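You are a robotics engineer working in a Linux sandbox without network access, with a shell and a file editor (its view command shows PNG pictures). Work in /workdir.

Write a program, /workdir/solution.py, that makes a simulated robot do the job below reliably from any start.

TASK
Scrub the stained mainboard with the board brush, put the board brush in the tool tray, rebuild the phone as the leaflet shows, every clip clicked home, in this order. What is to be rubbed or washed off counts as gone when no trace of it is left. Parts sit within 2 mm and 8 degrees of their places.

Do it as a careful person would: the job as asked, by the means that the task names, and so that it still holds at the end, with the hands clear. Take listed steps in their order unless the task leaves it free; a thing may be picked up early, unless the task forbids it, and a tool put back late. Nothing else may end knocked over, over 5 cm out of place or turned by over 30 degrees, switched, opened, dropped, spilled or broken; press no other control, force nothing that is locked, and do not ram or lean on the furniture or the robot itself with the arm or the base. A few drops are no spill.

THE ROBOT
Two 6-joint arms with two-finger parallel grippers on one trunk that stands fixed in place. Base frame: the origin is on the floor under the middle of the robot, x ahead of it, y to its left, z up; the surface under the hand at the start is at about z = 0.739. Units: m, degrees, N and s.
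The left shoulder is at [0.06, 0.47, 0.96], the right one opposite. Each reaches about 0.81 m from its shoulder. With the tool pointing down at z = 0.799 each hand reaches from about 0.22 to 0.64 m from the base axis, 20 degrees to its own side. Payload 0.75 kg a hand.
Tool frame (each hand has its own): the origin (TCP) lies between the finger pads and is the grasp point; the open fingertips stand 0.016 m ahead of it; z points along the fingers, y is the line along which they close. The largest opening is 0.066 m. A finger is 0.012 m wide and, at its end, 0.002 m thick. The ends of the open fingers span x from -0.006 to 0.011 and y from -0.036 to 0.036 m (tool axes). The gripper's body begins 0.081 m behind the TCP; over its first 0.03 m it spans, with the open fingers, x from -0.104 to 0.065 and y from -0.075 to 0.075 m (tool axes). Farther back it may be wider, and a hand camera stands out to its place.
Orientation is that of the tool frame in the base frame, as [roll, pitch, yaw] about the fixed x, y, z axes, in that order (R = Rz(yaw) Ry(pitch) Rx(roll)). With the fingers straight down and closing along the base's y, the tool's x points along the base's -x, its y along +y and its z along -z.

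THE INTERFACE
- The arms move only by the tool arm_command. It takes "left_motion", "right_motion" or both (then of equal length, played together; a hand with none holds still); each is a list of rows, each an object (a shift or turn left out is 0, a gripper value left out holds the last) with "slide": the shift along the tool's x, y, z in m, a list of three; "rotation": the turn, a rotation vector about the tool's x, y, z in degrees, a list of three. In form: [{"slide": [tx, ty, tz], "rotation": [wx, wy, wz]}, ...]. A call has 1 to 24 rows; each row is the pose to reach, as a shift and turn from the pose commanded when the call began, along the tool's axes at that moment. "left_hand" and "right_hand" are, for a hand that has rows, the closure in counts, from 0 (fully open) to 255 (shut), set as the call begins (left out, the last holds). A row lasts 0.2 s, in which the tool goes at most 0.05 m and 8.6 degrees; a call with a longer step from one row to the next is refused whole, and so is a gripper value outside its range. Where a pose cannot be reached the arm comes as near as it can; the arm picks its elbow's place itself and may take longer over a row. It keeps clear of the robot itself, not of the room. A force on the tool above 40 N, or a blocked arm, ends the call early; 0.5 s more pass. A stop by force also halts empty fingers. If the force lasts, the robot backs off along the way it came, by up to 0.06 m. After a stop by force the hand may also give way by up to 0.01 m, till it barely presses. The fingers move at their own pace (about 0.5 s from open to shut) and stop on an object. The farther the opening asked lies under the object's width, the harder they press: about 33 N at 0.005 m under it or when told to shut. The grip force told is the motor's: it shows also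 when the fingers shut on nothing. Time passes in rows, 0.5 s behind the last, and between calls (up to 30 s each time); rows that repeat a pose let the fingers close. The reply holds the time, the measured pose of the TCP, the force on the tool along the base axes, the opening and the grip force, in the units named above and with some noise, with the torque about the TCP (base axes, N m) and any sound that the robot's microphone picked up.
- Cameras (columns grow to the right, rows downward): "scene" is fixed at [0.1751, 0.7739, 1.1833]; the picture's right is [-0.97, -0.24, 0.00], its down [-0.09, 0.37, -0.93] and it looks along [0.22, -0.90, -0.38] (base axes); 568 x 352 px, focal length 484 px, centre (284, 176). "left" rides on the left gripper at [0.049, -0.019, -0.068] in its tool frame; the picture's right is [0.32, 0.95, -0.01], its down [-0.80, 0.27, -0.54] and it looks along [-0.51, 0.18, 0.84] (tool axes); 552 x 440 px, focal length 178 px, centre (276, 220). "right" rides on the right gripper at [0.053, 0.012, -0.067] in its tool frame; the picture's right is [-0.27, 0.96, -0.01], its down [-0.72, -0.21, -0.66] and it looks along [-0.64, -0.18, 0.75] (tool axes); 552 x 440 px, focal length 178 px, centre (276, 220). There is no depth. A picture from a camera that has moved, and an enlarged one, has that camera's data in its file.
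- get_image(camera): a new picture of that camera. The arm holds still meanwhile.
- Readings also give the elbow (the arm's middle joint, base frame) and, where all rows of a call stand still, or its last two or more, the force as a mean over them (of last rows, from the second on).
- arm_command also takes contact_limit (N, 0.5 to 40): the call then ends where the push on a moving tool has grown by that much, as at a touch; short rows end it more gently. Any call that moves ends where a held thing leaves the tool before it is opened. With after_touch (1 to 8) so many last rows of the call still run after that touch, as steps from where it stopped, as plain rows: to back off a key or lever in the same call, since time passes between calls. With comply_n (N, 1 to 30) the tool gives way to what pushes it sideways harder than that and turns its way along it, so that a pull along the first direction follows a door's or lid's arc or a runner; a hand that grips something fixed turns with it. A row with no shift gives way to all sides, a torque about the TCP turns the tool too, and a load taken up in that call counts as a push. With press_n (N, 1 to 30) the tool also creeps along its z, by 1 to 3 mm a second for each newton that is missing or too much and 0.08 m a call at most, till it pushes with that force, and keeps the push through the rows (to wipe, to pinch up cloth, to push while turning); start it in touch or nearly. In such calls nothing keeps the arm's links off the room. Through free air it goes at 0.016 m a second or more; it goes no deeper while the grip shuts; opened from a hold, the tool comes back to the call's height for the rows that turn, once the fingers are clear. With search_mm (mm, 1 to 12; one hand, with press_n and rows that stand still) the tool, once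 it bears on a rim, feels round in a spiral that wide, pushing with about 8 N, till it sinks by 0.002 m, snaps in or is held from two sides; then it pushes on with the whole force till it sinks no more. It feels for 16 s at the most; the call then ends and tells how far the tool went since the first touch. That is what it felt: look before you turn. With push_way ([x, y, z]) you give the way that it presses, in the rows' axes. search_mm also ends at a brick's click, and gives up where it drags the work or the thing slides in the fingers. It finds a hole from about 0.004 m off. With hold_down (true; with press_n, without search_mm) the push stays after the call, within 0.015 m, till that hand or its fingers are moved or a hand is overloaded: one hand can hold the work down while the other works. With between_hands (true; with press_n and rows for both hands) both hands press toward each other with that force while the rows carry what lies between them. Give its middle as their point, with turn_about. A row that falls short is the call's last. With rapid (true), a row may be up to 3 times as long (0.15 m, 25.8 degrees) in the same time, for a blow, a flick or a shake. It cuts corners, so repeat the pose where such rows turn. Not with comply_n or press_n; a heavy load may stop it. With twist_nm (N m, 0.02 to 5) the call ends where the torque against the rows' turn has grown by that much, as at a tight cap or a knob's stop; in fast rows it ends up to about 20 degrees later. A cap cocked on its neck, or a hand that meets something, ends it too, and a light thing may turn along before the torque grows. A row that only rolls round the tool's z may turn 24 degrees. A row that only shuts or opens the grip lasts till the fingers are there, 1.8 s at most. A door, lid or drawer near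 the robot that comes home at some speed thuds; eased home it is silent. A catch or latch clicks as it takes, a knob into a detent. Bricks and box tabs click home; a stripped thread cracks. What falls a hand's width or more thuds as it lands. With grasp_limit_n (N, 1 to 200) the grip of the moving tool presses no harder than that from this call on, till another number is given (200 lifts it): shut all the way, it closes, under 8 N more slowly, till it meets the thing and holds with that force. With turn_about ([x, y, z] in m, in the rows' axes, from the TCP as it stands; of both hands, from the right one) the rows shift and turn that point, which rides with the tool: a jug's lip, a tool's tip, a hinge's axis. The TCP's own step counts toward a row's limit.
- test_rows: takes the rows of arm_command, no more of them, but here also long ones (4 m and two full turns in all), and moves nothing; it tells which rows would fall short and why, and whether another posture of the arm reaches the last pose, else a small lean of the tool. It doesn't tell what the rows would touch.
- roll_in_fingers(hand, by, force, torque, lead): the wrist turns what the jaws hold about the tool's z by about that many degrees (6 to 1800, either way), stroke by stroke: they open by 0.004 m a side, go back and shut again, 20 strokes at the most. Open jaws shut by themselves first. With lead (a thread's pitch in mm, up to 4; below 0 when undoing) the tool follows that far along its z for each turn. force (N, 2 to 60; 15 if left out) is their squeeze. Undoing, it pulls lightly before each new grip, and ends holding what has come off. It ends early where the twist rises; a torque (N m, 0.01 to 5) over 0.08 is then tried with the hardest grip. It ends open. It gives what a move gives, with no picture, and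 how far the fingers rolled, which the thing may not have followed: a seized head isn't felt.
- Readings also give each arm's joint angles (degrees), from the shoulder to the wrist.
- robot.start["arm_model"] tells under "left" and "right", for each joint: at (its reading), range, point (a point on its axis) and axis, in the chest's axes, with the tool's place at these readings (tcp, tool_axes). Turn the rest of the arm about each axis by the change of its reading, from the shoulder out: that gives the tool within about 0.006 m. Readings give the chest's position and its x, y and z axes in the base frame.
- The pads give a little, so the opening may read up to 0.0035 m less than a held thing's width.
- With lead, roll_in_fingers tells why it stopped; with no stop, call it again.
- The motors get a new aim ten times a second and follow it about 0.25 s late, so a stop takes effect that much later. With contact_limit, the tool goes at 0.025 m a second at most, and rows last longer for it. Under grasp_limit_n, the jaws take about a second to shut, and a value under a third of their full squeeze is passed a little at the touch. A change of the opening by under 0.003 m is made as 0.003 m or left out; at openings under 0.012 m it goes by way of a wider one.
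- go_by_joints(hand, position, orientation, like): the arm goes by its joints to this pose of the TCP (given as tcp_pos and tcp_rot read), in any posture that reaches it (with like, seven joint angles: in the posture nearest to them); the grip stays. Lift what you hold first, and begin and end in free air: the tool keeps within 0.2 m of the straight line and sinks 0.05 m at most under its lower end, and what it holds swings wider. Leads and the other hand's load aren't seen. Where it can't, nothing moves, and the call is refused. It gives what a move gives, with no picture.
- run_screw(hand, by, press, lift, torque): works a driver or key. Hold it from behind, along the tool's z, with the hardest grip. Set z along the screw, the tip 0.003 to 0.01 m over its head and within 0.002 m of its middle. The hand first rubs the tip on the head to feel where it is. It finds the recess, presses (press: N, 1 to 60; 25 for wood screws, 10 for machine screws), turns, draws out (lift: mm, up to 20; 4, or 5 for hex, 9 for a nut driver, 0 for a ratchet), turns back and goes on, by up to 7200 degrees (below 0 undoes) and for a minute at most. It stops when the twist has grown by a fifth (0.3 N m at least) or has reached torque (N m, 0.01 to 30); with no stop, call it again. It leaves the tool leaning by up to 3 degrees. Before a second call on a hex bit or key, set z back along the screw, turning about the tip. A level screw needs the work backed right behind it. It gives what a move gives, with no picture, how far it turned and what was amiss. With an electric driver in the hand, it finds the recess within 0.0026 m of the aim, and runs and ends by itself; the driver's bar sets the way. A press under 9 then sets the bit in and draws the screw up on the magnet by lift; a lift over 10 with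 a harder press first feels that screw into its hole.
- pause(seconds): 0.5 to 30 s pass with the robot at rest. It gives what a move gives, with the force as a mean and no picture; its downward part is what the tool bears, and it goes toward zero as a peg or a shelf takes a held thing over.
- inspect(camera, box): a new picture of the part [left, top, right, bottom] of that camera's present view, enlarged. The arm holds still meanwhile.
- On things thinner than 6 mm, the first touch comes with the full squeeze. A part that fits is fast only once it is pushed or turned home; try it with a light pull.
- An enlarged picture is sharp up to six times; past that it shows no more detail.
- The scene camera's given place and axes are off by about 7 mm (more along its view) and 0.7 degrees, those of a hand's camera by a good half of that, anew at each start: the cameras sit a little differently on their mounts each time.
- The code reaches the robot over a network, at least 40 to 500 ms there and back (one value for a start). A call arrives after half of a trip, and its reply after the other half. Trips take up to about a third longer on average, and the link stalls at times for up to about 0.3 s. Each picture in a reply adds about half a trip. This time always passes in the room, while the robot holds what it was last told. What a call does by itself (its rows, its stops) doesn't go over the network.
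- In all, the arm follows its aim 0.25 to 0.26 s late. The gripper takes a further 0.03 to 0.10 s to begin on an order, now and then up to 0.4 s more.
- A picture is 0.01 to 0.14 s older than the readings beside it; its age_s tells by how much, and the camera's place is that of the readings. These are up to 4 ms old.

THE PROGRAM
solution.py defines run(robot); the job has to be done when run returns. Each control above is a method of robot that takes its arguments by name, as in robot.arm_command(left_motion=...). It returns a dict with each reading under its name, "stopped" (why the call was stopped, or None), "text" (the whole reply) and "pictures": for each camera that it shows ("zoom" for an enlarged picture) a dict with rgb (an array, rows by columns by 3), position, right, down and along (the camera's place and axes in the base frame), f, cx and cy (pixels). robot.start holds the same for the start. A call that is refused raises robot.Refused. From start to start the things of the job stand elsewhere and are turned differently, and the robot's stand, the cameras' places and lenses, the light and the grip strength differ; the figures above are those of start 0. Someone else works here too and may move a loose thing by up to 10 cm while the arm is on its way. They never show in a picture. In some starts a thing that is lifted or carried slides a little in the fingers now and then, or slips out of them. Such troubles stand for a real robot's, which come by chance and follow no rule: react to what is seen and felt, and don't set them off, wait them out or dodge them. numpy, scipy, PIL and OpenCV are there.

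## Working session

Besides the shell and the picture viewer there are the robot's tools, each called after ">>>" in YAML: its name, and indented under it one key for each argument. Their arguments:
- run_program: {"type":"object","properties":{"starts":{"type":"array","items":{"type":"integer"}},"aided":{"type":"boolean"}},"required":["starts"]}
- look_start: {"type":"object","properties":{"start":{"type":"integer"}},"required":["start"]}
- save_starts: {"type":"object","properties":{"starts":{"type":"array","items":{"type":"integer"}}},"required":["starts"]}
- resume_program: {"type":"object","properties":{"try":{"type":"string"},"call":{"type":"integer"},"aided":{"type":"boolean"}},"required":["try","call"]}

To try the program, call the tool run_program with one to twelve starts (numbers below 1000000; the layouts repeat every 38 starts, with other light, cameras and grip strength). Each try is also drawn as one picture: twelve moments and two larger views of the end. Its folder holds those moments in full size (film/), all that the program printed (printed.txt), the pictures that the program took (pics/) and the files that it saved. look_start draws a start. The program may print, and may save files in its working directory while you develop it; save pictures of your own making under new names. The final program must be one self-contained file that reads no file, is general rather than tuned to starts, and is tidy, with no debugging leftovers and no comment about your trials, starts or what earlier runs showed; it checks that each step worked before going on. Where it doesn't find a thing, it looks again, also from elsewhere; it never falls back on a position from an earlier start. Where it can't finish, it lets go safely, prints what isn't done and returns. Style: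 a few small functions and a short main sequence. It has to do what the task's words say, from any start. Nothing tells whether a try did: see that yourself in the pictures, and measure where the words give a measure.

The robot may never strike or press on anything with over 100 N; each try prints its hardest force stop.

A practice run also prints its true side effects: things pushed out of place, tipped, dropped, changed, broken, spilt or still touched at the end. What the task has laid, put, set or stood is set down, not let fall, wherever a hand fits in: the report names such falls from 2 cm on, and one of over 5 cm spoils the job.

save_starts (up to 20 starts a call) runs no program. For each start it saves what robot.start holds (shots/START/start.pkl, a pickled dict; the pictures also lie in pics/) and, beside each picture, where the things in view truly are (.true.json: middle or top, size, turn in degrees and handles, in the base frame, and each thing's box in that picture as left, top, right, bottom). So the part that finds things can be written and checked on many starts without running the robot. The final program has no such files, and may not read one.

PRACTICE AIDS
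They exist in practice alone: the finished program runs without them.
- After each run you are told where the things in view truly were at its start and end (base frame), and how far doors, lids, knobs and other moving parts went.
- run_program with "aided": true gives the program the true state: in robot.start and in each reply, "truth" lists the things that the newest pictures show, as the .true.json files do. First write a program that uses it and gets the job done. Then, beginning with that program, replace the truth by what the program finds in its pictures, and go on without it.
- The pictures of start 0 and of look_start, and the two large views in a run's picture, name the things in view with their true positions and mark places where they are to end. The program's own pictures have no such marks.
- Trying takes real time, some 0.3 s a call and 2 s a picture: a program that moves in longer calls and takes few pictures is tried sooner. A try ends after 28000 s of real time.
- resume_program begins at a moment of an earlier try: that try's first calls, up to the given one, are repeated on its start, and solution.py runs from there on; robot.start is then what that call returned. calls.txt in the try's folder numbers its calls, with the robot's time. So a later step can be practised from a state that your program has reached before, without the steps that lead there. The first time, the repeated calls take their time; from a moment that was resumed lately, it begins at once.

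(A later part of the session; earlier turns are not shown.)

```bash
cd /workdir && wc -l src/* && cat src/a_math.py src/b_shapes.py
```

```text
  120 src/a_math.py
  206 src/b_shapes.py
  278 src/c_vision.py
   41 src/d_parts.py
  219 src/e_arm.py
   77 src/f_plan.py
   84 src/z_debug.py
 1025 total
from itertools import product

import cv2
import numpy as np
from numpy.linalg import inv, norm
from scipy import fft
from scipy.ndimage import gaussian_filter1d
from scipy.spatial.transform import Rotation

# ---------------------------------------------------------------- geometry
# Lengths are in mm, angles in degrees, poses are 4 x 4 matrices.

X, Y, Z = np.eye(3)


def pose(shift=(0, 0, 0), turn=(0, 0, 0)):
    """The pose with this origin and this rotation vector."""
    T = np.eye(4)
    T[:3, :3] = cv2.Rodrigues(np.radians(np.array(turn, float)))[0]
    T[:3, 3] = shift
    return T


def spin(turn):
    return pose(turn=turn)


def nudge(x):
    return pose(x[:3], x[3:6])


def as_vector(T):
    """Origin and rotation vector of a pose; the inverse of nudge."""
    R = T[:3, :3]
    w = np.array([R[2, 1] - R[1, 2], R[0, 2] - R[2, 0], R[1, 0] - R[0, 1]]) / 2
    if np.trace(R) < 0:
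        return np.r_[T[:3, 3], Rotation.from_matrix(R).as_rotvec(degrees=True)]
    angle = np.arctan2(norm(w), (np.trace(R) - 1) / 2)
    return np.concatenate([T[:3, 3], np.degrees(w / np.sinc(angle / np.pi))])


def apply(T, points):
    return np.asarray(points) @ T[:3, :3].T + T[:3, 3]


def unit(v):
    return v / np.maximum(norm(v, axis=-1, keepdims=True), 1e-9)


def heading(v):
    return np.degrees(np.arctan2(v[1], v[0]))


def wrap(angle, period=360):
    return (angle + period / 2) % period - period / 2


def tilt(T):
    return np.degrees(np.arccos(np.clip(T[2, 2], -1, 1)))


def level(T):
    """The same pose with its z upright."""
    return pose(T[:3, 3], heading(T[:, 0]) * Z)


def between(A, B, t):
    """The pose at the fraction t of the straight way from A to B."""
    return A @ nudge(t * as_vector(inv(A) @ B))


def adjoint(T):
    """Turns a small motion in the axes of T into the same motion in the outer axes."""
    A = np.zeros((6, 6))
    A[:3, :3] = A[3:, 3:] = T[:3, :3]
    A[:3, 3:] = np.radians(np.cross(T[:3, 3], T[:3, :3].T).T)
    return A


# -------------------------------------------------------------- kinematics

SHOULDER = {"left": np.array([60., 470, 960]), "right": np.array([60., -470, 960])}
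MIRROR = {"left": np.array([-1, 1, 1, -1, 1, -1]), "right": np.ones(6)}
AXES = np.array([Z, Y, Y, X, Y, X])
HAND_LENGTH, CROOK = 199.75, 59.55
LINKS = [pose(), pose([CROOK, 0, 300], -90 * Y), pose(300 * X), pose(), pose(), pose(HAND_LENGTH * X, 90 * Y)]


def chain(side, q):
    """The frames of the six joints and of the tool."""
    frames = [pose(SHOULDER[side])]
    for angle, axis, link in zip(q * MIRROR[side], AXES, LINKS):
        frames.append(frames[-1] @ spin(angle * axis) @ link)
    return frames


def forward(side, q):
    return chain(side, q)[-1]


def jacobian(side, q):
    """The tool's motion, in its own axes, for one degree of each joint."""
    frames = np.array(chain(side, q))
    frames = inv(frames[-1]) @ frames[:-1]
    axes = np.einsum("jab,jb->ja", frames[:, :3, :3], AXES * MIRROR[side][:, None])
    return np.c_[np.radians(np.cross(frames[:, :3, 3], axes)), axes].T


def inverse(side, T):
    """The joint angles for a tool pose, or for many, with the elbow up and the wrist bent down."""
    upper, crook = np.hypot(300, CROOK), np.arctan2(CROOK, 300)
    x, y, z = np.moveaxis(T[..., :3, 3] - HAND_LENGTH * T[..., :3, 2] - SHOULDER[side], -1, 0)
    span, waist = np.sqrt(x * x + y * y + z * z), np.arctan2(y, x)
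    lift = np.arccos(z / span) - np.arccos(np.minimum(1, (span ** 2 + CROOK ** 2) / (2 * upper * span))) - crook
    elbow = np.arccos(np.clip((span ** 2 - upper ** 2 - 300 ** 2) / (600 * upper), -1, 1)) + crook
    x, y, z = np.moveaxis(T[..., :3, :3], (-2, -1), (0, 1))
    x, y = x * np.cos(waist) + y * np.sin(waist), y * np.cos(waist) - x * np.sin(waist)
    x, z = x * np.sin(lift + elbow) + z * np.cos(lift + elbow), z * np.sin(lift + elbow) - x * np.cos(lift + elbow)
    bends = np.arctan2(y[2], -z[2]), np.arccos(np.clip(x[2], -1, 1)), np.arctan2(x[1], -x[0])
    return np.degrees(np.stack([waist, lift, elbow, *bends], -1)) * MIRROR[side]


# ------------------------------------------------------------------ shapes
# A thing is a list of prisms: (outline, or outline and holes; foot; top; colour).
# A foot of None is a flat face, a colour of None is shiny metal.

def rect(x0, x1, y0, y1, radius=0):
    if not radius:
        return np.array([[x1, y1], [x0, y1], [x0, y0], [x1, y0]], float)
    a = np.radians(np.arange(4)[:, None] * 90 + np.linspace(0, 90, 5))
    centres = rect(x0 + radius, x1 - radius, y0 + radius, y1 - radius)
    return (centres[:, None] + radius * np.stack([np.cos(a), np.sin(a)], -1)).reshape(-1, 2)


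def box(length, width, x=0, y=0, radius=0):
    return rect(x - length / 2, x + length / 2, y - width / 2, y + width / 2, radius)


def disc(diameter, x=0, y=0):
    a = np.arange(32) * np.pi / 16
    return np.stack([x + diameter / 2 * np.cos(a), y + diameter / 2 * np.sin(a)], -1)


def polygon(*numbers):
    return np.array(numbers, float).reshape(-1, 2)


def rings(outline):
    return outline if isinstance(outline, list) else [outline]


def moved(prisms, T):
    return [([ring @ T[:2, :2].T + T[:2, 3] for ring in rings(outline)], None if foot is None else foot + T[2, 3],
             top + T[2, 3], colour) for outline, foot, top, colour in prisms]


class Shape:
    """Points along the edges of some prisms, and a height map that tells which of them an eye sees."""
    CELL = 0.07

    def __init__(self, prisms):
        self.prisms = prisms = sorted(prisms, key=lambda prism: prism[2])
        extent = np.ptp(np.concatenate([rings(prism[0])[0] for prism in prisms]), axis=0).max()
        self.step = np.clip(extent / 60, 0.5, 1.5)
        points, ways = [], []
        for outline, foot, top, _ in prisms:
            for ring in rings(outline):
                sides = np.roll(ring, -1, 0) - ring
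                ends = np.cumsum(norm(sides, axis=1))
                along = np.arange(self.step / 2, ends[-1], self.step)
                i = np.searchsorted(ends, along)
                flat = ring[i] + sides[i] + unit(sides[i]) * (along - ends[i])[:, None]
                for z in [top] if foot is None else [top, foot]:
                    points.append(np.c_[flat, np.full(len(i), z)])
                    ways.append(np.c_[unit(sides[i]), np.zeros(len(i))])
        self.points, self.ways = np.concatenate(points), np.concatenate(ways)
        self.low, self.high = self.points.min(0), self.points.max(0)
        self.labels = np.zeros(self.cell(self.high + 1).astype(int)[::-1], np.uint8)
        for label, prism in enumerate(prisms, 1):
            cv2.fillPoly(self.labels, [np.int32(self.cell(ring) * 16) for ring in rings(prism[0])], label, shift=4)
        self.tops = np.array([-1e3] + [prism[2] for prism in prisms])
        self.colours = np.log(12 + np.array([np.full(3, np.nan if c is None else c, float)
                                             for c in [None] + [prism[3] for prism in prisms]]))
        self.face = np.median(self.tops[self.labels[::4, ::4][self.labels[::4, ::4] > 0]])
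        self.radius = norm(self.points[:, :2], axis=1).max()

    def drawing(self, cell, background):
        """Its colours and its area from above, with its origin in the middle."""
        n = int(self.radius / cell) + 4
        steps = (np.arange(-4 * n, 4 * n) + 0.5) * cell / 4
        palette = np.c_[np.exp(self.colours), np.ones(len(self.colours))]
        palette[np.isnan(palette[:, 0]), :3] = 0.8 * background
        palette[0, :3], palette[0, 3] = background, 0
        fine = np.float32(palette)[self.label(np.stack(np.meshgrid(steps, steps), -1))]
        return cv2.resize(fine, (2 * n, 2 * n), interpolation=cv2.INTER_AREA)

    def cell(self, points):
        return (points[..., :2] - self.low[:2] + 1) / self.CELL

    def label(self, points):
        i = (self.cell(points) + 0.5).astype(int)
        rows, columns = self.labels.shape
        return self.labels[i[..., 1].clip(0, rows - 1), i[..., 0].clip(0, columns - 1)]

    def clearance(self, points, margin):
        """How far the lowest of these points is above the shape, were they this far off to any side."""
        around = points[:, None, :2] + margin * disc(2)[::4]
        return (points[:, 2] - self.tops[self.label(around)].max(1)).min()

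    def corners(self, least=5):
        low, high = np.minimum(self.low, -least), np.maximum(self.high, least)
        return np.c_[rect(low[0], high[0], low[1], high[1]), np.zeros(4)]

    def cast(self, eye, points):
        """For the rays through these points: the prism hit, whether on its side, and at what height."""
        z = np.unique(np.r_[np.arange(self.low[2], self.high[2], 0.25), self.tops[1:]])[::-1]
        labels = self.label(eye[:2] + (points - eye)[:, None, :2] * ((z - eye[2]) / (points[:, 2:] - eye[2]))[..., None])
        hit = self.tops[labels] >= z - 1e-6
        first = hit.argmax(1)
        label = np.where(hit.any(1), labels[np.arange(len(points)), first], 0)
        return label, self.tops[label] > z[first] + 1e-3, np.where(label > 0, z[first], -1e3)

    def edges(self, eye):
        """The edge points that the eye sees, their directions and the change of colour across them."""
        across = 0.17 * unit(np.cross(self.points - eye, self.ways))
        (a, side_a, z_a), (b, side_b, z_b) = self.cast(eye, self.points - across), self.cast(eye, self.points + across)
        z = self.points[:, 2]
        seen = (((a != b) | (side_a != side_b)) & ~(side_a & side_b)
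                & (abs(np.maximum(z_a, z_b) - z) < 0.7) & (np.minimum(z_a, z_b) < z + 0.05))
        return self.points[seen], self.ways[seen], (self.colours[b] - self.colours[a])[seen]


TIP = np.array([3.2, 0, 17.0])      # the middle of the shut fingers' end, in the tool's axes
BLADE_END = TIP + [[5, 1.6, 0], [5, 0, 0], [-5, 0, 0], [-5, 1.6, 0]]
BLADE_TAPER = np.array([[.202, .437, -1], [.123, .089, -1], [-.328, .086, -1], [-.25, .437, -1]])


class Fingers:
    """The outline of the two finger blades at one opening."""
    step = 1.0

    def __init__(self, opening):
        self.opening = opening

    def blades(self, length):
        corners = np.r_[BLADE_END, BLADE_END + length * BLADE_TAPER] + self.opening / 2 * Y
        return [corners, corners * [1, -1, 1]]

    def outline(self):
        """Points all round the ends of the blades."""
        rims = np.array([blade[4:] for length in range(0, 12) for blade in self.blades(length)])
        return np.linspace(rims, np.roll(rims, 1, 1), 6).reshape(-1, 3)

    def edges(self, eye):
        points, ways = [], []
        for corners in self.blades(16):
            for a, b in corners[[[0, 4], [0, 1], [1, 5], [1, 2], [2, 6]]]:
                side = (corners - eye) @ unit(np.cross(a - eye, b - a))
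                if side.min() > -0.05 or side.max() < 0.05:
                    for along in np.arange(0.8, norm(b - a) - 0.6, self.step):
                        points.append(a + along * unit(b - a))
                        ways.append(-np.sign(side.sum()) * unit(b - a))
        return np.array(points), np.array(ways), np.ones((len(points), 3))


# --------------------------------------------------------------- the phone
# Each part's axes are those of the phone once it is in: x from the cameras to the charging port.

BLACK, DARK, GREY, PLATE, WHITE = 25, 48, 130, 170, 230
TEAL, GREEN, BLUE = (35, 85, 105), (40, 110, 65), (55, 90, 170)
GOLD, ORANGE, COPPER = (190, 160, 60), (210, 125, 55), (170, 115, 55)
FLOOR = 3.4         # the inside of the frame, over the top of the jig
JIG, POST, TRAY = 20.0, 13.0, 4.0   # heights over the table

FRAME = (
    [(box(193.3, 109.3, radius=1), None, -0.1, 70), (box(147, 65, radius=3.5), None, FLOOR, GREY),
     ([box(152, 70, radius=6), box(147, 65, radius=3.5)], None, 8.8, DARK),
     (rect(-52, -32, -22, 6), None, FLOOR + .02, ORANGE),
     (rect(-20, 46, -19, -9), None, FLOOR + .02, WHITE), (rect(-20, 46, 17, 27), None, FLOOR + .02, WHITE)]
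    + [prism for corner in rect(-1, 1, -1, 1) for prism in (
        (disc(5.9, 89, 47) * corner, None, 0.9, PLATE),
        (polygon(61, 36, 77, 36, 77, 20, 82, 20, 82, 41, 61, 41) * corner, -0.1, 6.5, COPPER))]
    + [([box(length + 2, width + 2, x, y), box(length, width, x, y)], FLOOR, FLOOR + 1.8, 35)
       for length, width, x, y in ((14, 14, -63.5, 22), (12, 12, -48, 22), (9, 9, -67, 6.5),
                                   (8.5, 15, -67, -8), (11, 11, -67, -24))]
    + [(rect(*rib), FLOOR, FLOOR + 2.4, 35)
       for rib in ((-60.3, -59.3, -32.5, 12.8), (-25.55, -24.55, -25, 32.5), (51, 52, -25, 32.5),
                   (-25, 51, -25, -24), (52, 73.5, 3.5, 4.5))])


def camera(width, body, barrel, height, lens, colour):
    return [(box(width, width), 0, body, colour), (disc(barrel), body, height, DARK),
            (disc(lens), None, height + .02, BLACK)]


def capped(outline, height, colour, cap, cap_colour):
    return [(outline, 0, height, colour), (cap, None, height + .02, cap_colour)]


PRISMS = {
    "selfie camera": camera(7.9, 2.6, 5.8, 4.8, 3.7, DARK),
    "coin motor": capped(disc(9.8), 3.6, None, disc(7.5), BLUE),
    "earpiece": capped(box(7.4, 13.8, radius=.5), 3.5, DARK, box(4.4, 10), PLATE),
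    "wide camera": camera(10.8, 4.4, 8.7, 6.2, 5.1, GOLD),
    "main camera": camera(12.8, 4.5, 10.2, 6.6, 6.2, None),
    "stained mainboard": [
        (polygon(3.65, 32, -10.3, 32, -10.3, 13.1, -29.15, 13.1, -29.15, -32, 29.15, -32, 29.15, -25, 3.65, -25),
         None, 1.6, TEAL),
        (box(10.25, 14.6, -3.5, 22.05), 1.6, 2.8, PLATE), (box(12.7, 12.7, -19.45, -22), 1.6, 2.85, PLATE),
        (box(11.65, 3.9, -19.9, 8.9), 1.6, 2.6, GOLD), (box(5.2, 4.6, 24.85, -28.45), 1.6, 2.7, DARK)],
    "loudspeaker": capped(box(19.9, 26.4, radius=3), 4.4, DARK, box(12.95, 17.95), PLATE),
    "charging board": [
        (box(19.8, 34.7, radius=3), None, 1.6, GREEN), (box(4.9, 5.9, -5.5, 10.9), 1.6, 2.4, GOLD),
        (box(6.1, 4.5, -5.5, -13.7), 1.6, 2.55, DARK), (box(7.4, 8.7, 6.05, 10.5, 1), 1.6, 3.2, PLATE)],
    "flat battery": capped(box(73.8, 54.8, radius=.5), 4.4, DARK, rect(-36.9, -30.15, -27.4, 27.4), GOLD),
    "link ribbon": [(box(54.2, 6), None, 1.4, ORANGE)] + [(box(5.9, 6, x), 0, 1.5, None) for x in (-30.05, 30.05)],
    "board shield": [
        (polygon(16.1, 29.8, 2.5, 29.8, 2.5, 12.9, -16.1, 12.9, -16.1, -29.8, 16.1, -29.8), 0, 1.1, PLATE),
        ([disc(14, 6.2), disc(12.5, 6.2)], None, 1.25, DARK)]
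    + [(box(2.2, .5, x, y), None, 1.25, DARK) for x, y in ((12.7, 26.9), (12.7, -26.9), (-12.7, -26.9), (-12.7, 9.95))],
    "fingerprint sensor": capped(disc(11.8), 1.7, None, disc(10.35), BLUE),
    "back cover": [([box(150.4, 69.2, radius=6), rect(-69.85, -41.2, 14.75, 28.65, 1), disc(12.9, -35.55)],
                    None, 1.6, BLUE)],
    "camera bezel": [(box(33.9, 19, radius=4), 0, 1.65, DARK)]
    + [prism for x in (-7.95, 7.95) for prism in ((disc(11.1, x), None, 2, PLATE), (disc(8.35, x), None, 2.02, BLACK))],
}
```

```bash
cd /workdir && cat src/c_vision.py src/d_parts.py
```

```text
# ------------------------------------------------------------------ seeing

def camera_pose(picture):
    T = pose(np.array(picture["position"]) * 1000)
    T[:3, :3] = Rotation.from_matrix(np.stack([picture[axis] for axis in ("right", "down", "along")], 1)).as_matrix()
    return T


class View:
    """Pictures that one camera took without moving. Points are in the camera's axes."""

    def __init__(self):
        self.pictures, self.screens = [], []

    def add(self, picture):
        image = cv2.GaussianBlur(np.float32(picture["rgb"]), (0, 0), 0.7) + 12
        self.pictures.append((picture["f"], np.array([picture["cx"], picture["cy"]]) - 0.5, image))
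        self.pictures.sort(key=lambda p: -p[0])

    def screen_off(self, bodies):
        """Leave out what lies behind these convex bodies."""
        self.screens = []
        for corners in bodies:
            corners = np.c_[corners[:, :2], corners[:, 2].clip(3)]
            hull = corners[cv2.convexHull(np.float32(corners[:, :2] / corners[:, 2:]), returnPoints=False)[:, 0]]
            self.screens.append(unit(np.cross(np.roll(hull, -1, 0), hull)))

    def clear(self, points, margin=0.5):
        free = points[:, 2] > 10
        for normals in self.screens:
            free &= (points @ normals.T).max(1) > margin
        return free

    def sample(self, points):
        """The colours at rows of points, each row from the sharpest picture that holds it, and its focal length."""
        rays = points[..., :2] / np.maximum(points[..., 2:], 1)
        colours, focal = np.full(points.shape, 12, np.float32), np.zeros(len(points))
        for f, centre, image in self.pictures:
            pixels = np.float32(rays * f + centre)
            inside = (focal == 0) & ((pixels > 1) & (pixels < np.array(image.shape[1::-1]) - 2)).all((1, 2))
            if inside.any():
                colours[inside], focal[inside] = cv2.remap(image, pixels[inside], None, cv2.INTER_LINEAR), f
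        return colours, focal


class Edges:
    """How well the pictures show each edge point of a shape, at steps across the edge."""

    def __init__(self, view, edges, T, reach, step):
        points, ways, change = (part[view.clear(apply(T, edges[0]))] for part in edges)
        seen, along = apply(T, points), ways @ T[:3, :3].T
        across = unit(np.cross(seen, along))
        self.step, self.offsets = step, step * np.arange(-round(reach / step), round(reach / step) + 1)
        line = seen[:, None] + across[:, None] * self.offsets[:, None]
        colours, focal = view.sample(np.concatenate([line + s * along[:, None] for s in (-.3, 0, .3)], 1))
        ok = focal > 0
        colours = colours[ok].reshape(-1, 3, len(self.offsets), 3).mean(1)
        slope = 3 * gaussian_filter1d(colours, 1.2, axis=1, order=1, mode="nearest")
        self.pixel = seen[ok, 2] / focal[ok]
        contrast = slope / colours * np.maximum(1, self.pixel / step)[:, None, None]
        expected = np.nan_to_num(change[ok])[:, None]
        fitting = np.where(norm(expected, axis=2) > 0.5, (1.5 * (unit(contrast) * unit(expected)).sum(2) + .3).clip(0, 1), 1)
        power = (contrast ** 2).sum(2)
        self.score, self.strength = fitting * power / (power + 0.2 ** 2), fitting * norm(slope, axis=2)
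        self.weight = np.where(norm(change[ok], axis=1) < 0.3, 0.3, 1)
        across = across[ok] @ T[:3, :3]
        self.slopes = np.c_[across, np.radians(np.cross(points[ok], across))]

    def nearest(self, spread):
        """The offset of the likeliest edge at each point, and its score."""
        m, rows = self.strength, np.arange(len(self.strength))
        peak = np.pad((m[:, 1:-1] > m[:, :-2]) & (m[:, 1:-1] >= m[:, 2:]), ((0, 0), (1, 1)))
        merit = peak * self.score * np.sqrt(m) * np.exp(-0.5 * (self.offsets / spread) ** 2)
        k = merit.argmax(1).clip(1, len(self.offsets) - 2)
        a, b, c = m[rows, k - 1], m[rows, k], m[rows, k + 1]
        return (self.offsets[k] + self.step * (0.5 * (a - c) / (a - 2 * b + c - 1e-9)).clip(-1, 1),
                (peak * self.score)[rows, k])

    def best_move(self, covariance):
        """A random search, within the prior, for the small motion that puts most points on edges."""
        random, root = np.random.default_rng(0), np.linalg.cholesky(covariance)
        some = np.arange(0, len(self.score), len(self.score) // 300 + 1)
        slopes = self.slopes[some] @ root / self.step
        typical = np.sqrt((slopes ** 2).sum(1).mean())
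        best = np.zeros((1, 6))
        for spread in (1.3, 0.6, 0.3, 0.15):
            score = gaussian_filter1d(self.score[some], max(0.5, typical * spread / 5), axis=1) * self.weight[some, None]
            tries = np.r_[best, best[np.arange(1200) % len(best)] + spread * random.normal(size=(1200, 6))]
            k = (tries @ slopes.T + len(self.offsets) / 2).astype(int).clip(0, len(self.offsets) - 1)
            merit = score[np.arange(len(some)), k].mean(1) - 0.002 * (tries ** 2).sum(1)
            best = tries[np.argsort(-merit)[:12]]
        return root @ best[0]


def refine(view, shape, T, prior, move, search):
    """Improve the motion from T to a shape in a view, first searching within a covariance.

    Gives the share of the edges found, the motion, its information matrix and a narrower covariance to search.
    """
    start = T @ nudge(move)
    visible = shape.edges(inv(start)[:3, 3])
    edges = Edges(view, visible, start, 1, 1)
    if len(edges.pixel) < 12:
        return 0.0, move, np.zeros((6, 6)), None
    fine = max(0.12, np.percentile(edges.pixel, 25))
    spread = edges.slopes.T @ edges.slopes / len(edges.slopes)
    doubt = np.sqrt(np.trace(spread @ search))
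    edges = Edges(view, visible, start, 3.5 * doubt + 3 * fine, max(fine, doubt / 12))
    move = as_vector(nudge(move) @ nudge(edges.best_move(search)))
    for reach in (max(6 * fine, doubt / 2), 5 * fine, 4 * fine, 3.5 * fine):
        edges = Edges(view, visible, T @ nudge(move), reach + fine, max(0.7 * fine, reach / 10))
        offset, score = edges.nearest(reach / 1.5)
        noise = np.hypot(0.07, 0.3 * edges.pixel) * np.sqrt(5 / shape.step)
        step = np.zeros(6)
        for _ in range(4):
            found = score / (1 + ((offset - edges.slopes @ step) / (reach / 2)) ** 2) ** 2
            weighted = edges.slopes.T * (found * edges.weight / noise ** 2)
            step = np.linalg.solve(weighted @ edges.slopes + prior, weighted @ offset - prior @ move)
        move = as_vector(nudge(move) @ nudge(step))
    narrower = inv(prior + spread / (doubt / 4.5) ** 2) if doubt > 0.6 else None
    return found @ edges.weight / max(edges.weight.sum(), 10), move, weighted @ edges.slopes, narrower


def fit(view, shape, T, covariance, hint=None):
    """Match a shape near the pose T, or near a hinted pose that tells its bearing and turn."""
    prior, search, best = inv(covariance), covariance, (-1, np.zeros(6))
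    if hint is not None:
        ray, told = unit(inv(T)[:3, :3] @ hint[:3, 3]), np.diag([0, 0, 0, 0, 0, 0.1])
        told[:3, :3] = (np.eye(3) - np.outer(ray, ray)) / shape.step ** 2
        search = inv(prior + told)
        best = -1, search @ told @ as_vector(inv(T) @ hint)
    while search is not None:
        *result, search = refine(view, shape, T, prior, best[1], search)
        best = max(best, result, key=lambda r: r[0])
    return best


def top_view(view, plane, half, cell):
    """A square of a plane as seen from straight above, and where the pictures show it."""
    steps = np.arange(-round(half / cell), round(half / cell)) * cell
    steps = (steps[:, None] + cell * np.array([.25, .75])).ravel()
    points = np.float32(plane[:3, 3] + steps[:, None] * plane[:3, 0] + steps[:, None, None] * plane[:3, 1])
    rays = points[..., :2] / np.maximum(points[..., 2:], 1)
    image, shown = np.ones(points.shape, np.float32), np.zeros(points.shape[:2], bool)
    for f, centre, picture in view.pictures[::-1]:
        pixels = np.float32(rays * f + centre)
        inside = ((pixels > 1) & (pixels < np.array(picture.shape[1::-1]) - 2)).all(2)
        layer = cv2.remap(picture, pixels, None, cv2.INTER_LINEAR)
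        if (inside & shown).any():
            layer *= image[inside & shown].mean(0) / layer[inside & shown].mean(0)
        image[inside], shown = layer[inside], shown | inside
    shown &= view.clear(points.reshape(-1, 3), 2).reshape(shown.shape)
    image, shown = (cv2.resize(np.float32(a), None, fx=.5, fy=.5, interpolation=cv2.INTER_AREA) for a in (image, shown))
    return image, cv2.erode(shown, np.ones((5, 5))) > 0.9


def features(image):
    """Per pixel: the direction of the edge there, and its signed steps in brightness and in two colour differences."""
    mix = np.float32([[.58, 1.4, -.8], [.58, 0, 1.6], [.58, -1.4, -.8]])
    tone = np.log(cv2.GaussianBlur(image, (0, 0), 0.6)) @ mix
    gx, gy = cv2.Sobel(tone, -1, 1, 0) / 4, cv2.Sobel(tone, -1, 0, 1) / 4
    scale = 1 / np.sqrt((gx ** 2 + gy ** 2).sum(2, keepdims=True) + 0.3 ** 2)
    gx, gy = gx * scale, gy * scale
    return np.dstack([(gx ** 2 - gy ** 2).sum(2), 2 * (gx * gy).sum(2), gx, gy])


class Survey:
    """Searches a square of a plane for shapes that lie flat in it."""

    def __init__(self, view, plane, half, cell):
        self.plane, self.cell = plane, cell
        self.image, self.shown = top_view(view, plane, half, cell)
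        self.size = cv2.getOptimalDFTSize(len(self.image))
        seen = features(self.image) * self.shown[..., None]
        self.spectra = [self.spectrum(a) for a in (seen, (seen ** 2).sum(2), np.float32(self.shown))]

    def spectrum(self, a):
        return fft.rfft2(a, (self.size, self.size), axes=(0, 1))

    def find(self, shape, yaws, count=1):
        """The best places of a shape, as (likeness, pose before the camera)."""
        drawing = shape.drawing(self.cell, np.median(self.image[self.shown], 0) if self.shown.any() else 1)
        n, best, turn = len(drawing), -1, 0
        span = len(self.image) - n + 1
        for yaw in yaws:
            turned = cv2.warpAffine(drawing, cv2.getRotationMatrix2D(((n - 1) / 2,) * 2, -float(yaw), 1), (n, n),
                                    borderMode=cv2.BORDER_REPLICATE)
            model, area = features(turned[..., :3]), cv2.dilate(turned[..., 3], np.ones((7, 7)))
            power = (model ** 2).sum(2)
            products = [a * self.spectrum(b).conj() for a, b in zip(self.spectra, (model, area, power))]
            common, seen, shown = (fft.irfft2(p, (self.size, self.size))[:span, :span]
                                   for p in (products[0].sum(2), *products[1:]))
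            likeness = 2 * common / (seen + np.maximum(shown, 0.7 * power.sum()))
            best, turn = np.maximum(best, likeness), np.where(likeness > best, yaw, turn)
        places = []
        for _ in range(count):
            row, column = np.unravel_index(best.argmax(), best.shape)
            x, y = (np.array([column, row]) + (1 - span) / 2) * self.cell
            places.append((best[row, column], self.plane @ pose([x, y, -shape.face], turn[row, column] * Z)))
            best = np.where(np.hypot(*(np.indices(best.shape).T - [row, column]).T) < n / 4, -1, best)
        return places


class Thing:
    """Something whose pose is tracked: in the room, or in the tool's axes while a hand holds it."""

    def __init__(self, name, shape):
        self.name, self.shape, self.pose, self.hand, self.slot = name, shape, None, None, None


class Belief:
    """A Kalman filter over the arms' errors, the height of the table and the poses of things."""
    # per arm: six joint offsets, three sags, a shift of the shoulder and the camera's seat
    ARM_DOUBT = np.array([.7, 1.5, 2, 2.5, 2.5, 2, .7, 1.2, .4, 2, 2, 2, 2.5, 2.5, 4, .3, .3, .3])
    ARM_DRIFT = np.array([0, 0, 0, .04, .04, .04, 0, 0, 0, .25, .25, .25, 0, 0, 0, 0, 0, 0])
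    READING = np.diag([.1, .1, .1, .04, .04, .04]) ** 2

    def __init__(self, table):
        self.state, self.covariance, self.things = np.array([table], float), np.array([[12.0 ** 2]]), []

    @property
    def table(self):
        return self.state[0]

    def reserve(self, doubt):
        slot = np.arange(len(self.state), len(self.state) + len(doubt))
        self.state, self.covariance = np.pad(self.state, (0, len(slot))), np.pad(self.covariance, (0, len(slot)))
        self.loosen(slot, doubt)
        return slot

    def loosen(self, slot, doubt):
        self.covariance[slot, slot] += np.square(doubt)

    def put(self, thing, T, doubt, hand=None):
        """Start a thing afresh. In the room, the doubt of its height counts from the table."""
        if thing.slot is None:
            thing.slot = self.reserve(np.zeros(6))
            self.things.append(thing)
        thing.pose, thing.hand, P = T, hand, self.covariance
        P[thing.slot], P[:, thing.slot] = 0, 0
        if hand is None:
            P[thing.slot[:3]] = np.outer(T[2, :3], P[0])
            P[:, thing.slot[:3]] = np.outer(P[:, 0], T[2, :3])
        self.loosen(thing.slot, doubt)

    def expect(self, arm, thing):
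        """The thing's pose before the arm's camera, how that depends on the state, and its covariance."""
        T = inv(arm.mount if thing.hand is arm else arm.eye) @ thing.pose
        H = np.zeros((6, len(self.state)))
        H[:, thing.slot], H[:, arm.slot[12:]] = np.eye(6), -adjoint(inv(T))
        noise = 1e-2 * self.READING
        if thing.hand is not arm:
            from_tool = adjoint(inv(arm.mount @ T))
            H[:, arm.slot[:12]] = -from_tool @ arm.sensitivity()
            noise = from_tool @ self.READING @ from_tool.T
        return T, H, H @ self.covariance @ H.T + noise

    def observe(self, arm, view, thing, least=0.35, hints=(None,)):
        """Match a thing in a view and learn from it if it is there. Gives the share of its edges found, or 0."""
        T, H, S = self.expect(arm, thing)
        quality, move, information = max((fit(view, thing.shape, T, S, hint) for hint in hints), key=lambda r: r[0])
        surprise = np.sqrt(move @ inv(S) @ move)
        DEBUG.fit(arm, view, thing, T, S, move, quality, surprise)
        if quality < least or surprise > 7:
            return 0
        self.update(H, S, move, information)
        return quality

    def update(self, H, S, move, information):
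        PH = self.covariance @ H.T
        change = PH @ np.linalg.solve(S, move)
        self.covariance -= PH @ information @ inv(np.eye(6) + S @ information) @ PH.T
        self.covariance = (self.covariance + self.covariance.T) / 2 + np.diag(0.02 * change) ** 2
        self.state += change
        for thing in self.things:
            thing.pose = thing.pose @ nudge(change[thing.slot])


class Part(Thing):
    """A part of the phone.

    seat: its place in the frame; fold: in how many turns it fits there; grips: middle, direction and width of the
    places to pinch it; depth: how far under its foot the fingers reach; buttons: where it is pressed home.
    """

    def __init__(self, name, seat, fold, grips, depth, buttons=((0, 0),)):
        super().__init__(name, Shape(PRISMS[name]))
        self.seats = [pose(seat, 360 * k / fold * Z) for k in range(fold)]
        self.grips, self.depth, self.buttons = grips, depth, buttons


def across(length, width):
    return [(0, 0, 0, width), (0, 0, 90, length)]


def around(diameter):
    return [(0, 0, yaw, diameter) for yaw in range(0, 180, 15)]


def phone_parts():
    """The parts in the order of the leaflet."""
    return [
        Part("selfie camera", (-67, 6.5, FLOOR), 4, across(7.9, 7.9), 0),
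        Part("coin motor", (-67, -24, FLOOR), 24, around(9.8), 0.5),
        Part("earpiece", (-67, -8, FLOOR), 2, across(7.4, 13.8), 0),
        Part("wide camera", (-48, 22, FLOOR), 4, across(10.8, 10.8), 0),
        Part("main camera", (-63.5, 22, FLOOR), 4, across(12.8, 12.8), 0),
        Part("stained mainboard", (-29.7, 0, FLOOR), 1, [(-12.75, -7, 90, 32.8)], 1.5, [(-14, -5)]),
        Part("loudspeaker", (62.75, 18.5, FLOOR), 2, across(19.9, 26.4), 0),
        Part("charging board", (62.75, -14.5, FLOOR), 1, across(19.8, 34.7), 1.5),
        Part("flat battery", (13.25, 4.25, FLOOR), 1, [(x, 0, 0, 54.8) for x in (0, -14, 14)], 0),
        Part("link ribbon", (26.2, -28.4, FLOOR + 2.6), 2, [(0, 0, 0, 6)], 1.5, [(-30, 0), (30, 0), (0, 0)]),
        Part("board shield", (-42, 0, FLOOR + 2.9), 1, [(0, -6, 90, 32.2)], 2.2, [(-2, -6)]),
        Part("fingerprint sensor", (-35.7, 0, FLOOR + 4.1), 24, around(11.8), 1.8),
        Part("back cover", (0, 0, 8.8), 1, [(-53, -9.9, 0, 49.3)], 1.8,
             [(0, 0), (60, 0), (-60, 0), (0, 28), (0, -28)]),
        Part("camera bezel", (-55.6, 21.8, 10.4), 2, across(33.9, 19), 1.5)]
```

```bash
cd /workdir && cat src/e_arm.py src/f_plan.py src/z_debug.py
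```

```text
# -------------------------------------------------------------------- arms

class Trouble(Exception):
    """A step did not work."""


def hand_pose(tip, yaw, lean=0):
    """The tool pose with the fingertips there, pointing down and leaning toward the heading yaw."""
    return pose(tip, yaw * Z) @ spin((180 - lean) * Y) @ pose(-TIP)


class Arm:
    """One arm, commanded joint by joint so that its sag and friction can be allowed for."""
    SAG = np.array([0, -1.25, -.45, 0, -.08, 0])        # command minus angle, in the middle of the friction
    FRICTION = np.array([.33, .8, .42, .14, .12, .27])  # half the width of the dead band
    SCATTER = np.array([.06, .12, .18, .14, .2, .12])   # of where a joint comes to rest
    STIFFNESS = np.radians([43, 265, 227, 10, 37, 10.4]) * 1000     # N mm per degree
    LIFT_LIMIT = 69.9

    def __init__(self, robot, belief, side):
        self.robot, self.belief, self.side = robot, belief, side
        self.slot, self.load, self.sounds, self.q = belief.reserve(belief.ARM_DOUBT), None, [], 0
        self.read(robot.start)
        picture = robot.start["pictures"][side]
        self.focal, self.middle = picture["f"], np.array([picture["cx"], picture["cy"]])
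        self.given_mount, self.mount_readings = inv(forward(side, self.q)) @ camera_pose(picture), []
        self.command, self.sag, self.friction = self.q + self.SAG, self.SAG, self.FRICTION
        self.sag_doubt, self.friction_doubt = self.SCATTER ** 2, (0.15 * self.FRICTION) ** 2
        self.fingers = Thing("fingers", None)
        belief.put(self.fingers, np.eye(4), np.zeros(6), self)

    # what is known about it

    def read(self, reply):
        def value(name):
            return np.array(reply[f"{self.side}_{name}"], float)
        before, self.q = self.q, np.delete(value("joint angles"), 2)
        self.travel = min(1, norm((self.q - before) * [1, 1, .5, 1, .5, .3]) / 30)
        self.belief.loosen(self.slot, np.sqrt(self.travel) * self.belief.ARM_DRIFT)
        self.poses = [pose(value("tcp_pos") * 1000,
                           Rotation.from_euler("xyz", value("tcp_rot"), degrees=True).as_rotvec(degrees=True))]
        self.angles, self.force, self.opening = self.q, value("contact_force"), 1000 * value("opening")
        self.squeeze, self.reply, self.view = value("finger_force"), reply, View()
        self.fuse()

    def fuse(self):
        """The joint angles that agree best with all readings taken at this posture."""
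        back = inv(forward(self.side, self.angles))
        weight = np.sqrt(len(self.poses)) / np.array([.12, .12, .12, .05, .05, .05])
        miss = np.mean([as_vector(back @ T) for T in self.poses], 0)
        A = np.r_[jacobian(self.side, self.angles) * weight[:, None], np.eye(6) / 0.04]
        self.q = self.angles + np.linalg.lstsq(A, np.r_[miss * weight, np.zeros(6)], rcond=None)[0]

    @staticmethod
    def bending(q):
        """How each offset and sag of the error model shows in the joints."""
        levers = np.sin(np.radians([q[1] + 11, q[1] + q[2], q[1] + q[2] + q[4]])) - [.85, .95, 0]
        return np.c_[np.eye(6), np.eye(6)[:, [1, 2, 4]] * levers]

    def sensitivity(self):
        J = jacobian(self.side, self.q + self.offsets(self.q))
        return np.c_[J @ self.bending(self.q), np.r_[self.tool[:3, :3].T, np.zeros((3, 3))]]

    def offsets(self, q):
        return self.bending(q) @ self.belief.state[self.slot[:9]]

    def pose_at(self, q):
        return pose(self.belief.state[self.slot[9:12]]) @ forward(self.side, q + self.offsets(q))

    def joints_for(self, T):
        q = inverse(self.side, pose(-self.belief.state[self.slot[9:12]]) @ T)
        return q - self.offsets(q - self.offsets(q))

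    @property
    def tool(self):
        return self.pose_at(self.q)

    @property
    def tip(self):
        return apply(self.tool, TIP)

    @property
    def mount(self):
        return self.given_mount @ nudge(self.belief.state[self.slot[12:]])

    @property
    def eye(self):
        return self.tool @ self.mount

    # its camera

    def snap(self, point=None, size=0):
        """Add a picture to the view from this posture: whole, or enlarged to a patch of that size at the point."""
        while self.travel > 0.01:
            self.read(self.robot.pause(seconds=0.5))
        if point is None:
            picture = self.robot.get_image(camera=self.side)["pictures"][self.side]
        else:
            seen = apply(inv(self.eye), point)
            scale = self.focal / max(seen[2], 10)
            half = self.middle * np.clip(size * scale / (2 * self.middle[1]), 1 / 6, 1)
            centre = np.clip(seen[:2] * scale + self.middle, half, 2 * self.middle - half)
            box = [float(v) for v in np.r_[centre - half, centre + half]]
            picture = self.robot.inspect(camera=self.side, box=box)["pictures"]["zoom"]
        told = camera_pose(picture) @ inv(self.given_mount)
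        self.mount_readings.append(as_vector(inv(told) @ self.poses[0]))
        self.poses.append(told @ nudge(np.mean(self.mount_readings, 0)))
        self.fuse()
        self.view.add(picture)
        DEBUG.picture(self, picture)

    def see(self, thing, least=0.35, within=0, yaws=(-6, -3, 0, 3, 6)):
        """Match a thing in the pictures taken at this posture, after a search within so many mm of its place."""
        bodies = [] if thing is self.fingers else Fingers(self.opening).blades(60)
        if self.load and self.load is not thing:
            bodies.append(apply(self.load.pose, self.load.shape.points))
        self.view.screen_off([apply(inv(self.mount), body) for body in bodies])
        hints, shape = [None], thing.shape
        if within:
            T, _, S = self.belief.expect(self, thing)
            ray = inv(T)[:3, 3]
            doubt = np.sqrt(ray @ S[:3, :3] @ ray) / (ray @ ray)
            planes = [pose(k * doubt * T[:3, 3]) @ T @ pose(shape.face * Z)
                      for k in ((-1.6, -0.8, 0, 0.8, 1.6) if doubt * shape.radius > 1.5 * shape.step else (0,))]
            hints = [Survey(self.view, plane, shape.radius + 5 * shape.step + within, shape.step).find(shape, yaws)[0][1]
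                     for plane in planes]
        return self.belief.observe(self, self.view, thing, least, hints)

    # its motion

    def swing(self, T):
        """Go through free air by the joints. This also sets the command to a known pose."""
        q = self.joints_for(T) + self.sag
        aim = forward(self.side, q)
        angles = Rotation.from_matrix(aim[:3, :3]).as_euler("xyz", degrees=True)
        self.read(self.robot.go_by_joints(hand=self.side, position=list(aim[:3, 3] / 1000), orientation=list(angles)))
        self.command = q

    def send(self, commands, opening=None, **options):
        """Play rows of joint commands."""
        if opening is not None:
            options[f"{self.side}_hand"] = int(round(255 * np.clip(1 - opening / 66, 0, 1)))
        commands = np.array(commands)
        commands[:, 1] = commands[:, 1].clip(max=self.LIFT_LIMIT)
        for first in range(0, len(commands), 24):
            chunk, back = commands[first:first + 24], inv(forward(self.side, self.command))
            moves = [as_vector(back @ forward(self.side, q)) for q in chunk]
            options[f"{self.side}_motion"] = [{"slide": list(m[:3] / 1000), "rotation": list(m[3:])} for m in moves]
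            self.read(self.robot.arm_command(**options))
            self.command = self.q if self.reply["stopped"] else chunk[-1]
            DEBUG.move(self)
            if self.reply["stopped"]:
                raise Trouble(self.reply["stopped"])

    def grip(self, opening, rows=3, **options):
        self.send([self.command] * rows, opening, **options)

    def follow(self, path, **options):
        """Lead each joint through these angles, its command ahead by its friction. Gives their last directions."""
        steps = np.diff([self.q, *path], axis=0)
        ways = np.tanh(steps / [.01, .01, .01, .2, .2, .15])
        self.send(path + self.sag + ways * self.friction, **options)
        return ways[-1]

    def go(self, *goals, pace=30, **options):
        """Move the tool in straight lines through these poses, easing out of the first and into the last."""
        poses = [self.tool]
        for start, goal in zip([self.tool, *goals], goals):
            move = as_vector(inv(start) @ goal)
            n = int(max(norm(move[:3]) / pace, norm(move[3:]) / 6.5)) + 1
            poses += [between(start, goal, step / n) for step in range(1, n + 1)]
        poses[1:1] = [between(*poses[:2], 0.3)]
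        poses[-1:-1] = [between(*poses[-2:], 0.65)]
        self.follow([self.joints_for(T) for T in poses[1:]], **options)

    def adjust(self, step):
        """Make one small step of the joints, and learn their sag and friction from the miss."""
        before = self.q
        way = self.follow([before + step])
        miss = (before + step - self.q + 0.1 * way * (abs(self.q - before) < 0.04) * [1, 1, 1, 0, 0, 1]).clip(-.6, .6)
        gain = (step != 0) / (self.sag_doubt + way ** 2 * self.friction_doubt + self.SCATTER ** 2)
        self.sag = (self.sag + gain * self.sag_doubt * miss).clip(self.SAG - 0.6, self.SAG + 0.6)
        self.friction = (self.friction + gain * self.friction_doubt * way * miss).clip(*np.outer([.5, 1.7], self.FRICTION))
        self.sag_doubt = self.sag_doubt * (1 - gain * self.sag_doubt) + (0.02 * self.FRICTION) ** 2
        self.friction_doubt = self.friction_doubt * (1 - gain * way ** 2 * self.friction_doubt) + (0.02 * self.FRICTION) ** 2

    def steer(self, goal, points, across, upright, tries=40):
        """Adjust the joints till these points of the tool are within so many mm of where the goal has them."""
        scale = np.r_[np.tile([across, across, upright], len(points)), 2.5, 2.5, 2.5]
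        self.sag_doubt = np.maximum(self.sag_doubt, np.square([.02, .1, .1, .03, .05, .03]))
        for attempt in range(tries + 1):
            T = self.tool
            J = np.kron(np.eye(2), T[:3, :3]) @ jacobian(self.side, self.q + self.offsets(self.q))
            levers = np.radians(points @ T[:3, :3].T)
            A = np.vstack([J[:3] + np.cross(J[3:].T, lever).T for lever in levers] + [J[3:]]) / scale[:, None]
            miss = np.r_[(apply(goal, points) - apply(T, points)).ravel(), as_vector(goal @ inv(T))[3:]] / scale
            DEBUG.steer(self, attempt, miss * scale, len(points))
            if abs(miss).max() < 1 + attempt / tries or attempt == tries:
                DEBUG.steered(self)
                return abs(miss).max() < 2
            self.adjust(self.best_step(A, miss))

    @staticmethod
    def best_step(A, miss):
        """The step that removes the miss with the fewest of the three heavy joints, which stay put when unused."""
        for heavy in ((0, 0, 0), (0, 1, 0), (0, 0, 1), (1, 0, 0), (0, 1, 1), (1, 1, 0), (1, 1, 1)):
            used = A * [*heavy, 1, 1, 1]
            step = np.linalg.solve(used.T @ used + 0.3 * np.eye(6), used.T @ miss)
            if abs(A @ step - miss).max() < 0.85 - 0.15 * sum(heavy):
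                break
        return step

    def push(self, T, force, rows=3):
        """Command the joints so far beyond the pose T that the tool, if it is held there, pushes with this force."""
        q = self.joints_for(T)
        torque = np.degrees(jacobian(self.side, q).T) @ np.r_[force @ T[:3, :3], np.radians(np.cross(TIP, force @ T[:3, :3]))]
        self.send(np.linspace(self.command, q + self.sag + torque / self.STIFFNESS, rows + 1)[1:])


# ---------------------------------------------------------------- planning

def hand_angles(T):
    """The yaw and the lean of a tool pose."""
    yaw = heading(T[:, 1]) - 90
    return yaw, heading([-T[2, 2], T[:3, 2] @ spin(yaw * Z)[:3, 0]])


def strain(arm, T):
    """How awkward tool poses are for an arm; infinite where it cannot take them."""
    q = inverse(arm.side, T) - arm.offsets(np.array([0, 62, 45, 0, 45, 0]))
    _, lift, elbow, twist, bend, roll = np.moveaxis(abs(q), -1, 0)
    lean = np.degrees(np.arccos(np.clip(-T[..., 2, 2], -1, 1)))
    terms = [lean / 40, (55 - elbow) / 15, (lift - 64) / 4, twist / 70, (28 - bend) / 15, roll / 300]
    possible = ((lift < 70) & (elbow > 20) & (twist < 100) & (bend > 15) & (bend < 118) & (roll < 160)
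                & (norm((T[..., :2, 3] - 120 * T[..., :2, 2]), axis=-1) > 235))
    return np.where(possible, np.square(np.maximum(terms, 0)).sum(0), np.inf)


def in_reach(arm, T, elbow=45):
    """The pose, drawn toward the shoulder as far as it takes to keep the elbow bent."""
    inward = pose(-2 * unit((T[:3, 3] - SHOULDER[arm.side]) * [1, 1, 0]))
    while arm.joints_for(T)[2] < elbow:
        T = inward @ T
    return T


def route(arm, A, B):
    """Tool poses from A to B along which the wrist stays within its limits and a held thing stays level."""
    (yaw_a, lean_a), (yaw_b, lean_b) = hand_angles(A), hand_angles(B)
    q_a, q_b = arm.joints_for(A), arm.joints_for(B)
    turn = wrap(yaw_b - yaw_a)
    for turn in (turn, turn - np.copysign(360, turn)):
        n = int(max(norm(B[:3, 3] - A[:3, 3]) / 29, np.hypot(turn, lean_b - lean_a) / 6.3)) + 1
        stops = np.linspace([*apply(A, TIP), yaw_a, lean_a], [*apply(B, TIP), yaw_a + turn, lean_b], n + 1)
        path = [in_reach(arm, hand_pose(s[:3], *s[3:]), min(40, q_a[2], q_b[2])) for s in stops[1:-1]] + [B]
        q = np.array([q_a] + [arm.joints_for(T) for T in path])
        if abs(np.diff(q, axis=0)).max() < 45 and abs(q[1:, [3, 5]]).max() < 172 and q[:, 4].max() < 124:
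            return path
    return None


def pinch(x, y, yaw, lean, low, middle):
    """The tool pose with the fingers' lowest corner at the height low, and their blades centred at the height middle."""
    T = hand_pose([0, 0, low + 5 * abs(np.sin(np.radians(lean)))], 0, lean)
    blade = apply(T, np.r_[BLADE_END[1:3], BLADE_END[1:3] + 30 * BLADE_TAPER[1:3]])
    corner = blade[:2, 2].argmin()
    sides = [np.interp(middle, blade[i, 2] + [0, 1e-3, 2e-3], blade[i, 0]) for i in ([corner, 0, 2], [corner, 1, 3])]
    return pose([x, y, 0], yaw * Z) @ pose(-np.mean(sides) * X) @ T


def grasps(thing, depth):
    """All ways to pinch a thing: tool poses in its axes, widths, and what speaks against each."""
    middle = min(thing.shape.prisms[0][2] - 0.5, 2.2)
    options = [(pinch(x, y, yaw + flip, lean, -depth, middle), width, (norm(np.subtract((x, y), thing.grips[0][:2])) / 25) ** 2)
               for x, y, yaw, width in thing.grips for flip in (0, 180) for lean in range(-30, 51, 5)]
    return [np.array(column) for column in zip(*options)]


def plan(arms, thing, goals, stops):
    """The first leg of the easiest way to one of the goals, if need be by way of stops: arm, grasp, width and end."""
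    G, widths, awkward = grasps(thing, thing.depth)
    places = np.array([level(thing.pose), *goals, *stops])
    cost = np.array([strain(arm, places[:, None] @ G) + awkward for arm in arms])
    rest = np.where(np.isin(np.arange(len(places)), 1 + np.arange(len(goals))), 0, np.inf)
    for _ in range(2):
        onward = (cost + rest[:, None]).min(1, keepdims=True)
        rest[1 + len(goals):] = 1.5 + (cost + onward).min((0, 2))[1 + len(goals):]
    total = cost[:, :1] + cost + rest[:, None]
    for a, place, g in zip(*np.unravel_index(np.argsort(total, None)[:200], total.shape)):
        if np.isfinite(total[a, place, g]) and route(arms[a], *(pose(30 * Z) @ places[[0, place]] @ G[g])):
            DEBUG.say("plan", thing.name, arms[a].side, "stop" * int(place > len(goals)), np.round(hand_angles(G[g])), widths[g],
                      np.array([cost[a, 0, g], cost[a, place, g], rest[place]]))
            return arms[a], G[g], widths[g], place - 1
    raise Trouble(f"no arm can carry the {thing.name} to its place")


import pickle, time, re, os
np.set_printoptions(precision=2, suppress=True, linewidth=200)


def draw_fit(view, shape, T, T0=None, size=300, label=''):
    P = shape.edges(inv(T)[:3, 3])[0]
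    C = apply(T, P); P = P[view.clear(C)]; C = apply(T, P)
    best = None
    for f, c, im in view.pictures:
        u = C[:, :2] / C[:, 2:] * f + c
        ok = ((u > 0) & (u < im.shape[1::-1])).all(1)
        if best is None or ok.sum() * f > best[0]: best = (ok.sum() * f, f, c, im, u[ok])
    _, f, c, im, u = best
    lo, hi = (u.min(0), u.max(0)) if len(u) else (np.zeros(2), np.array(im.shape[1::-1]))
    w = min(max((hi - lo).max() * 1.15 + 40, 60), 552); k = size / w; o = (lo + hi) / 2 - w / 2
    out = cv2.warpAffine(np.uint8(255 * ((im[..., ::-1] - 12).clip(0, 255) / 255) ** .75), np.c_[np.eye(2) * k, -o * k], (size, size), flags=cv2.INTER_CUBIC)
    for TT, col, st in ((T0, (0, 0, 255), 4), (T, (0, 255, 0), 1)):
        if TT is None: continue
        C = apply(TT, P[::st])
        for x, y in np.round((C[:, :2] / C[:, 2:] * f + c - o) * k).astype(int):
            if 0 <= x < size and 0 <= y < size: out[y, x] = col
    cv2.putText(out, label, (2, 11), 0, .38, (0, 0, 0), 3); cv2.putText(out, label, (2, 11), 0, .38, (0, 255, 255), 1)
    return out


class DEBUG:
    n = 0; npic = 0; calls = 0; log = None; txt = None

    @classmethod
    def keep(c, *a):
        if c.log is None: c.log = open('log.pkl', 'wb')
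        pickle.dump(a, c.log); c.log.flush()

    @classmethod
    def say(c, *a):
        if c.txt is None: c.txt = open('log.txt', 'w')
        print('[%d]' % c.calls, *a, file=c.txt, flush=True)

    @classmethod
    def picture(c, arm, p):
        c.npic += 1
        arm.view.ids = getattr(arm.view, 'ids', []) + [c.npic]
        c.keep('pic', c.npic, p['f'], p['cx'], p['cy'], cv2.imencode('.jpg', p['rgb'][..., ::-1], [cv2.IMWRITE_JPEG_QUALITY, 95])[1], arm.side, arm.q, arm.eye, arm.mount, arm.opening, arm.belief.table)

    @classmethod
    def fit(c, arm, view, thing, T, S, move, quality, surprise):
        c.n += 1
        c.say('  fit', c.n, 'pic', c.npic, arm.side[0], thing.name, 'held' if thing.hand else '', 'q %.2f s %.1f' % (quality, surprise), move, 'sd', np.sqrt(np.diag(S)))
        im = draw_fit(view, thing.shape, T @ nudge(move), T, label='%d %s q%.2f s%.1f' % (c.n, thing.name, quality, surprise))
        c.keep('fit', c.n, thing.name, view.ids, view.screens, T, S, move, quality, surprise, cv2.imencode('.png', im)[1], arm.side, arm.q, bool(thing.hand))

    @classmethod
    def move(c, arm):
        r = arm.reply
        c.keep('move', c.calls, arm.side, arm.command, arm.q, arm.force, arm.tool, r['time_s'])
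        extra = [l for l in r['text'].split('\n') if not re.match(r'(time_s|left_|right_|chest|stops so far|left joints allow|right joints allow)', l) and l.strip()]
        if r['stopped'] or extra: c.say('  TEXT', extra)

    @classmethod
    def steer(c, arm, attempt, miss, n):
        if attempt == 0: c.trail = []
        u = spin(heading(arm.tip - SHOULDER[arm.side]) * Z)[:3, :3]
        e = np.r_[miss[:3 * n].reshape(-1, 3).mean(0) @ u, miss[3 * n:] @ u]
        c.trail.append((e, arm.q.copy(), arm.command.copy()))

    @classmethod
    def steered(c, arm):
        c.keep('steer', c.calls, c.trail)
        c.say('  steer', len(c.trail) - 1, 'from', c.trail[0][0], 'to', c.trail[-1][0], 'q', np.round(arm.q))

    @classmethod
    def wrap(c, robot):
        class W:
            start = robot.start; Refused = robot.Refused
            def __getattr__(s, name):
                def f(**k):
                    r = getattr(robot, name)(**k); c.calls += 1
                    if 'truth' in r: c.truth.update({t['name']: t for t in r['truth']})
                    return r
                return f
        c.truth = {t['name']: t for t in robot.start.get('truth', [])}
        return W()
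```

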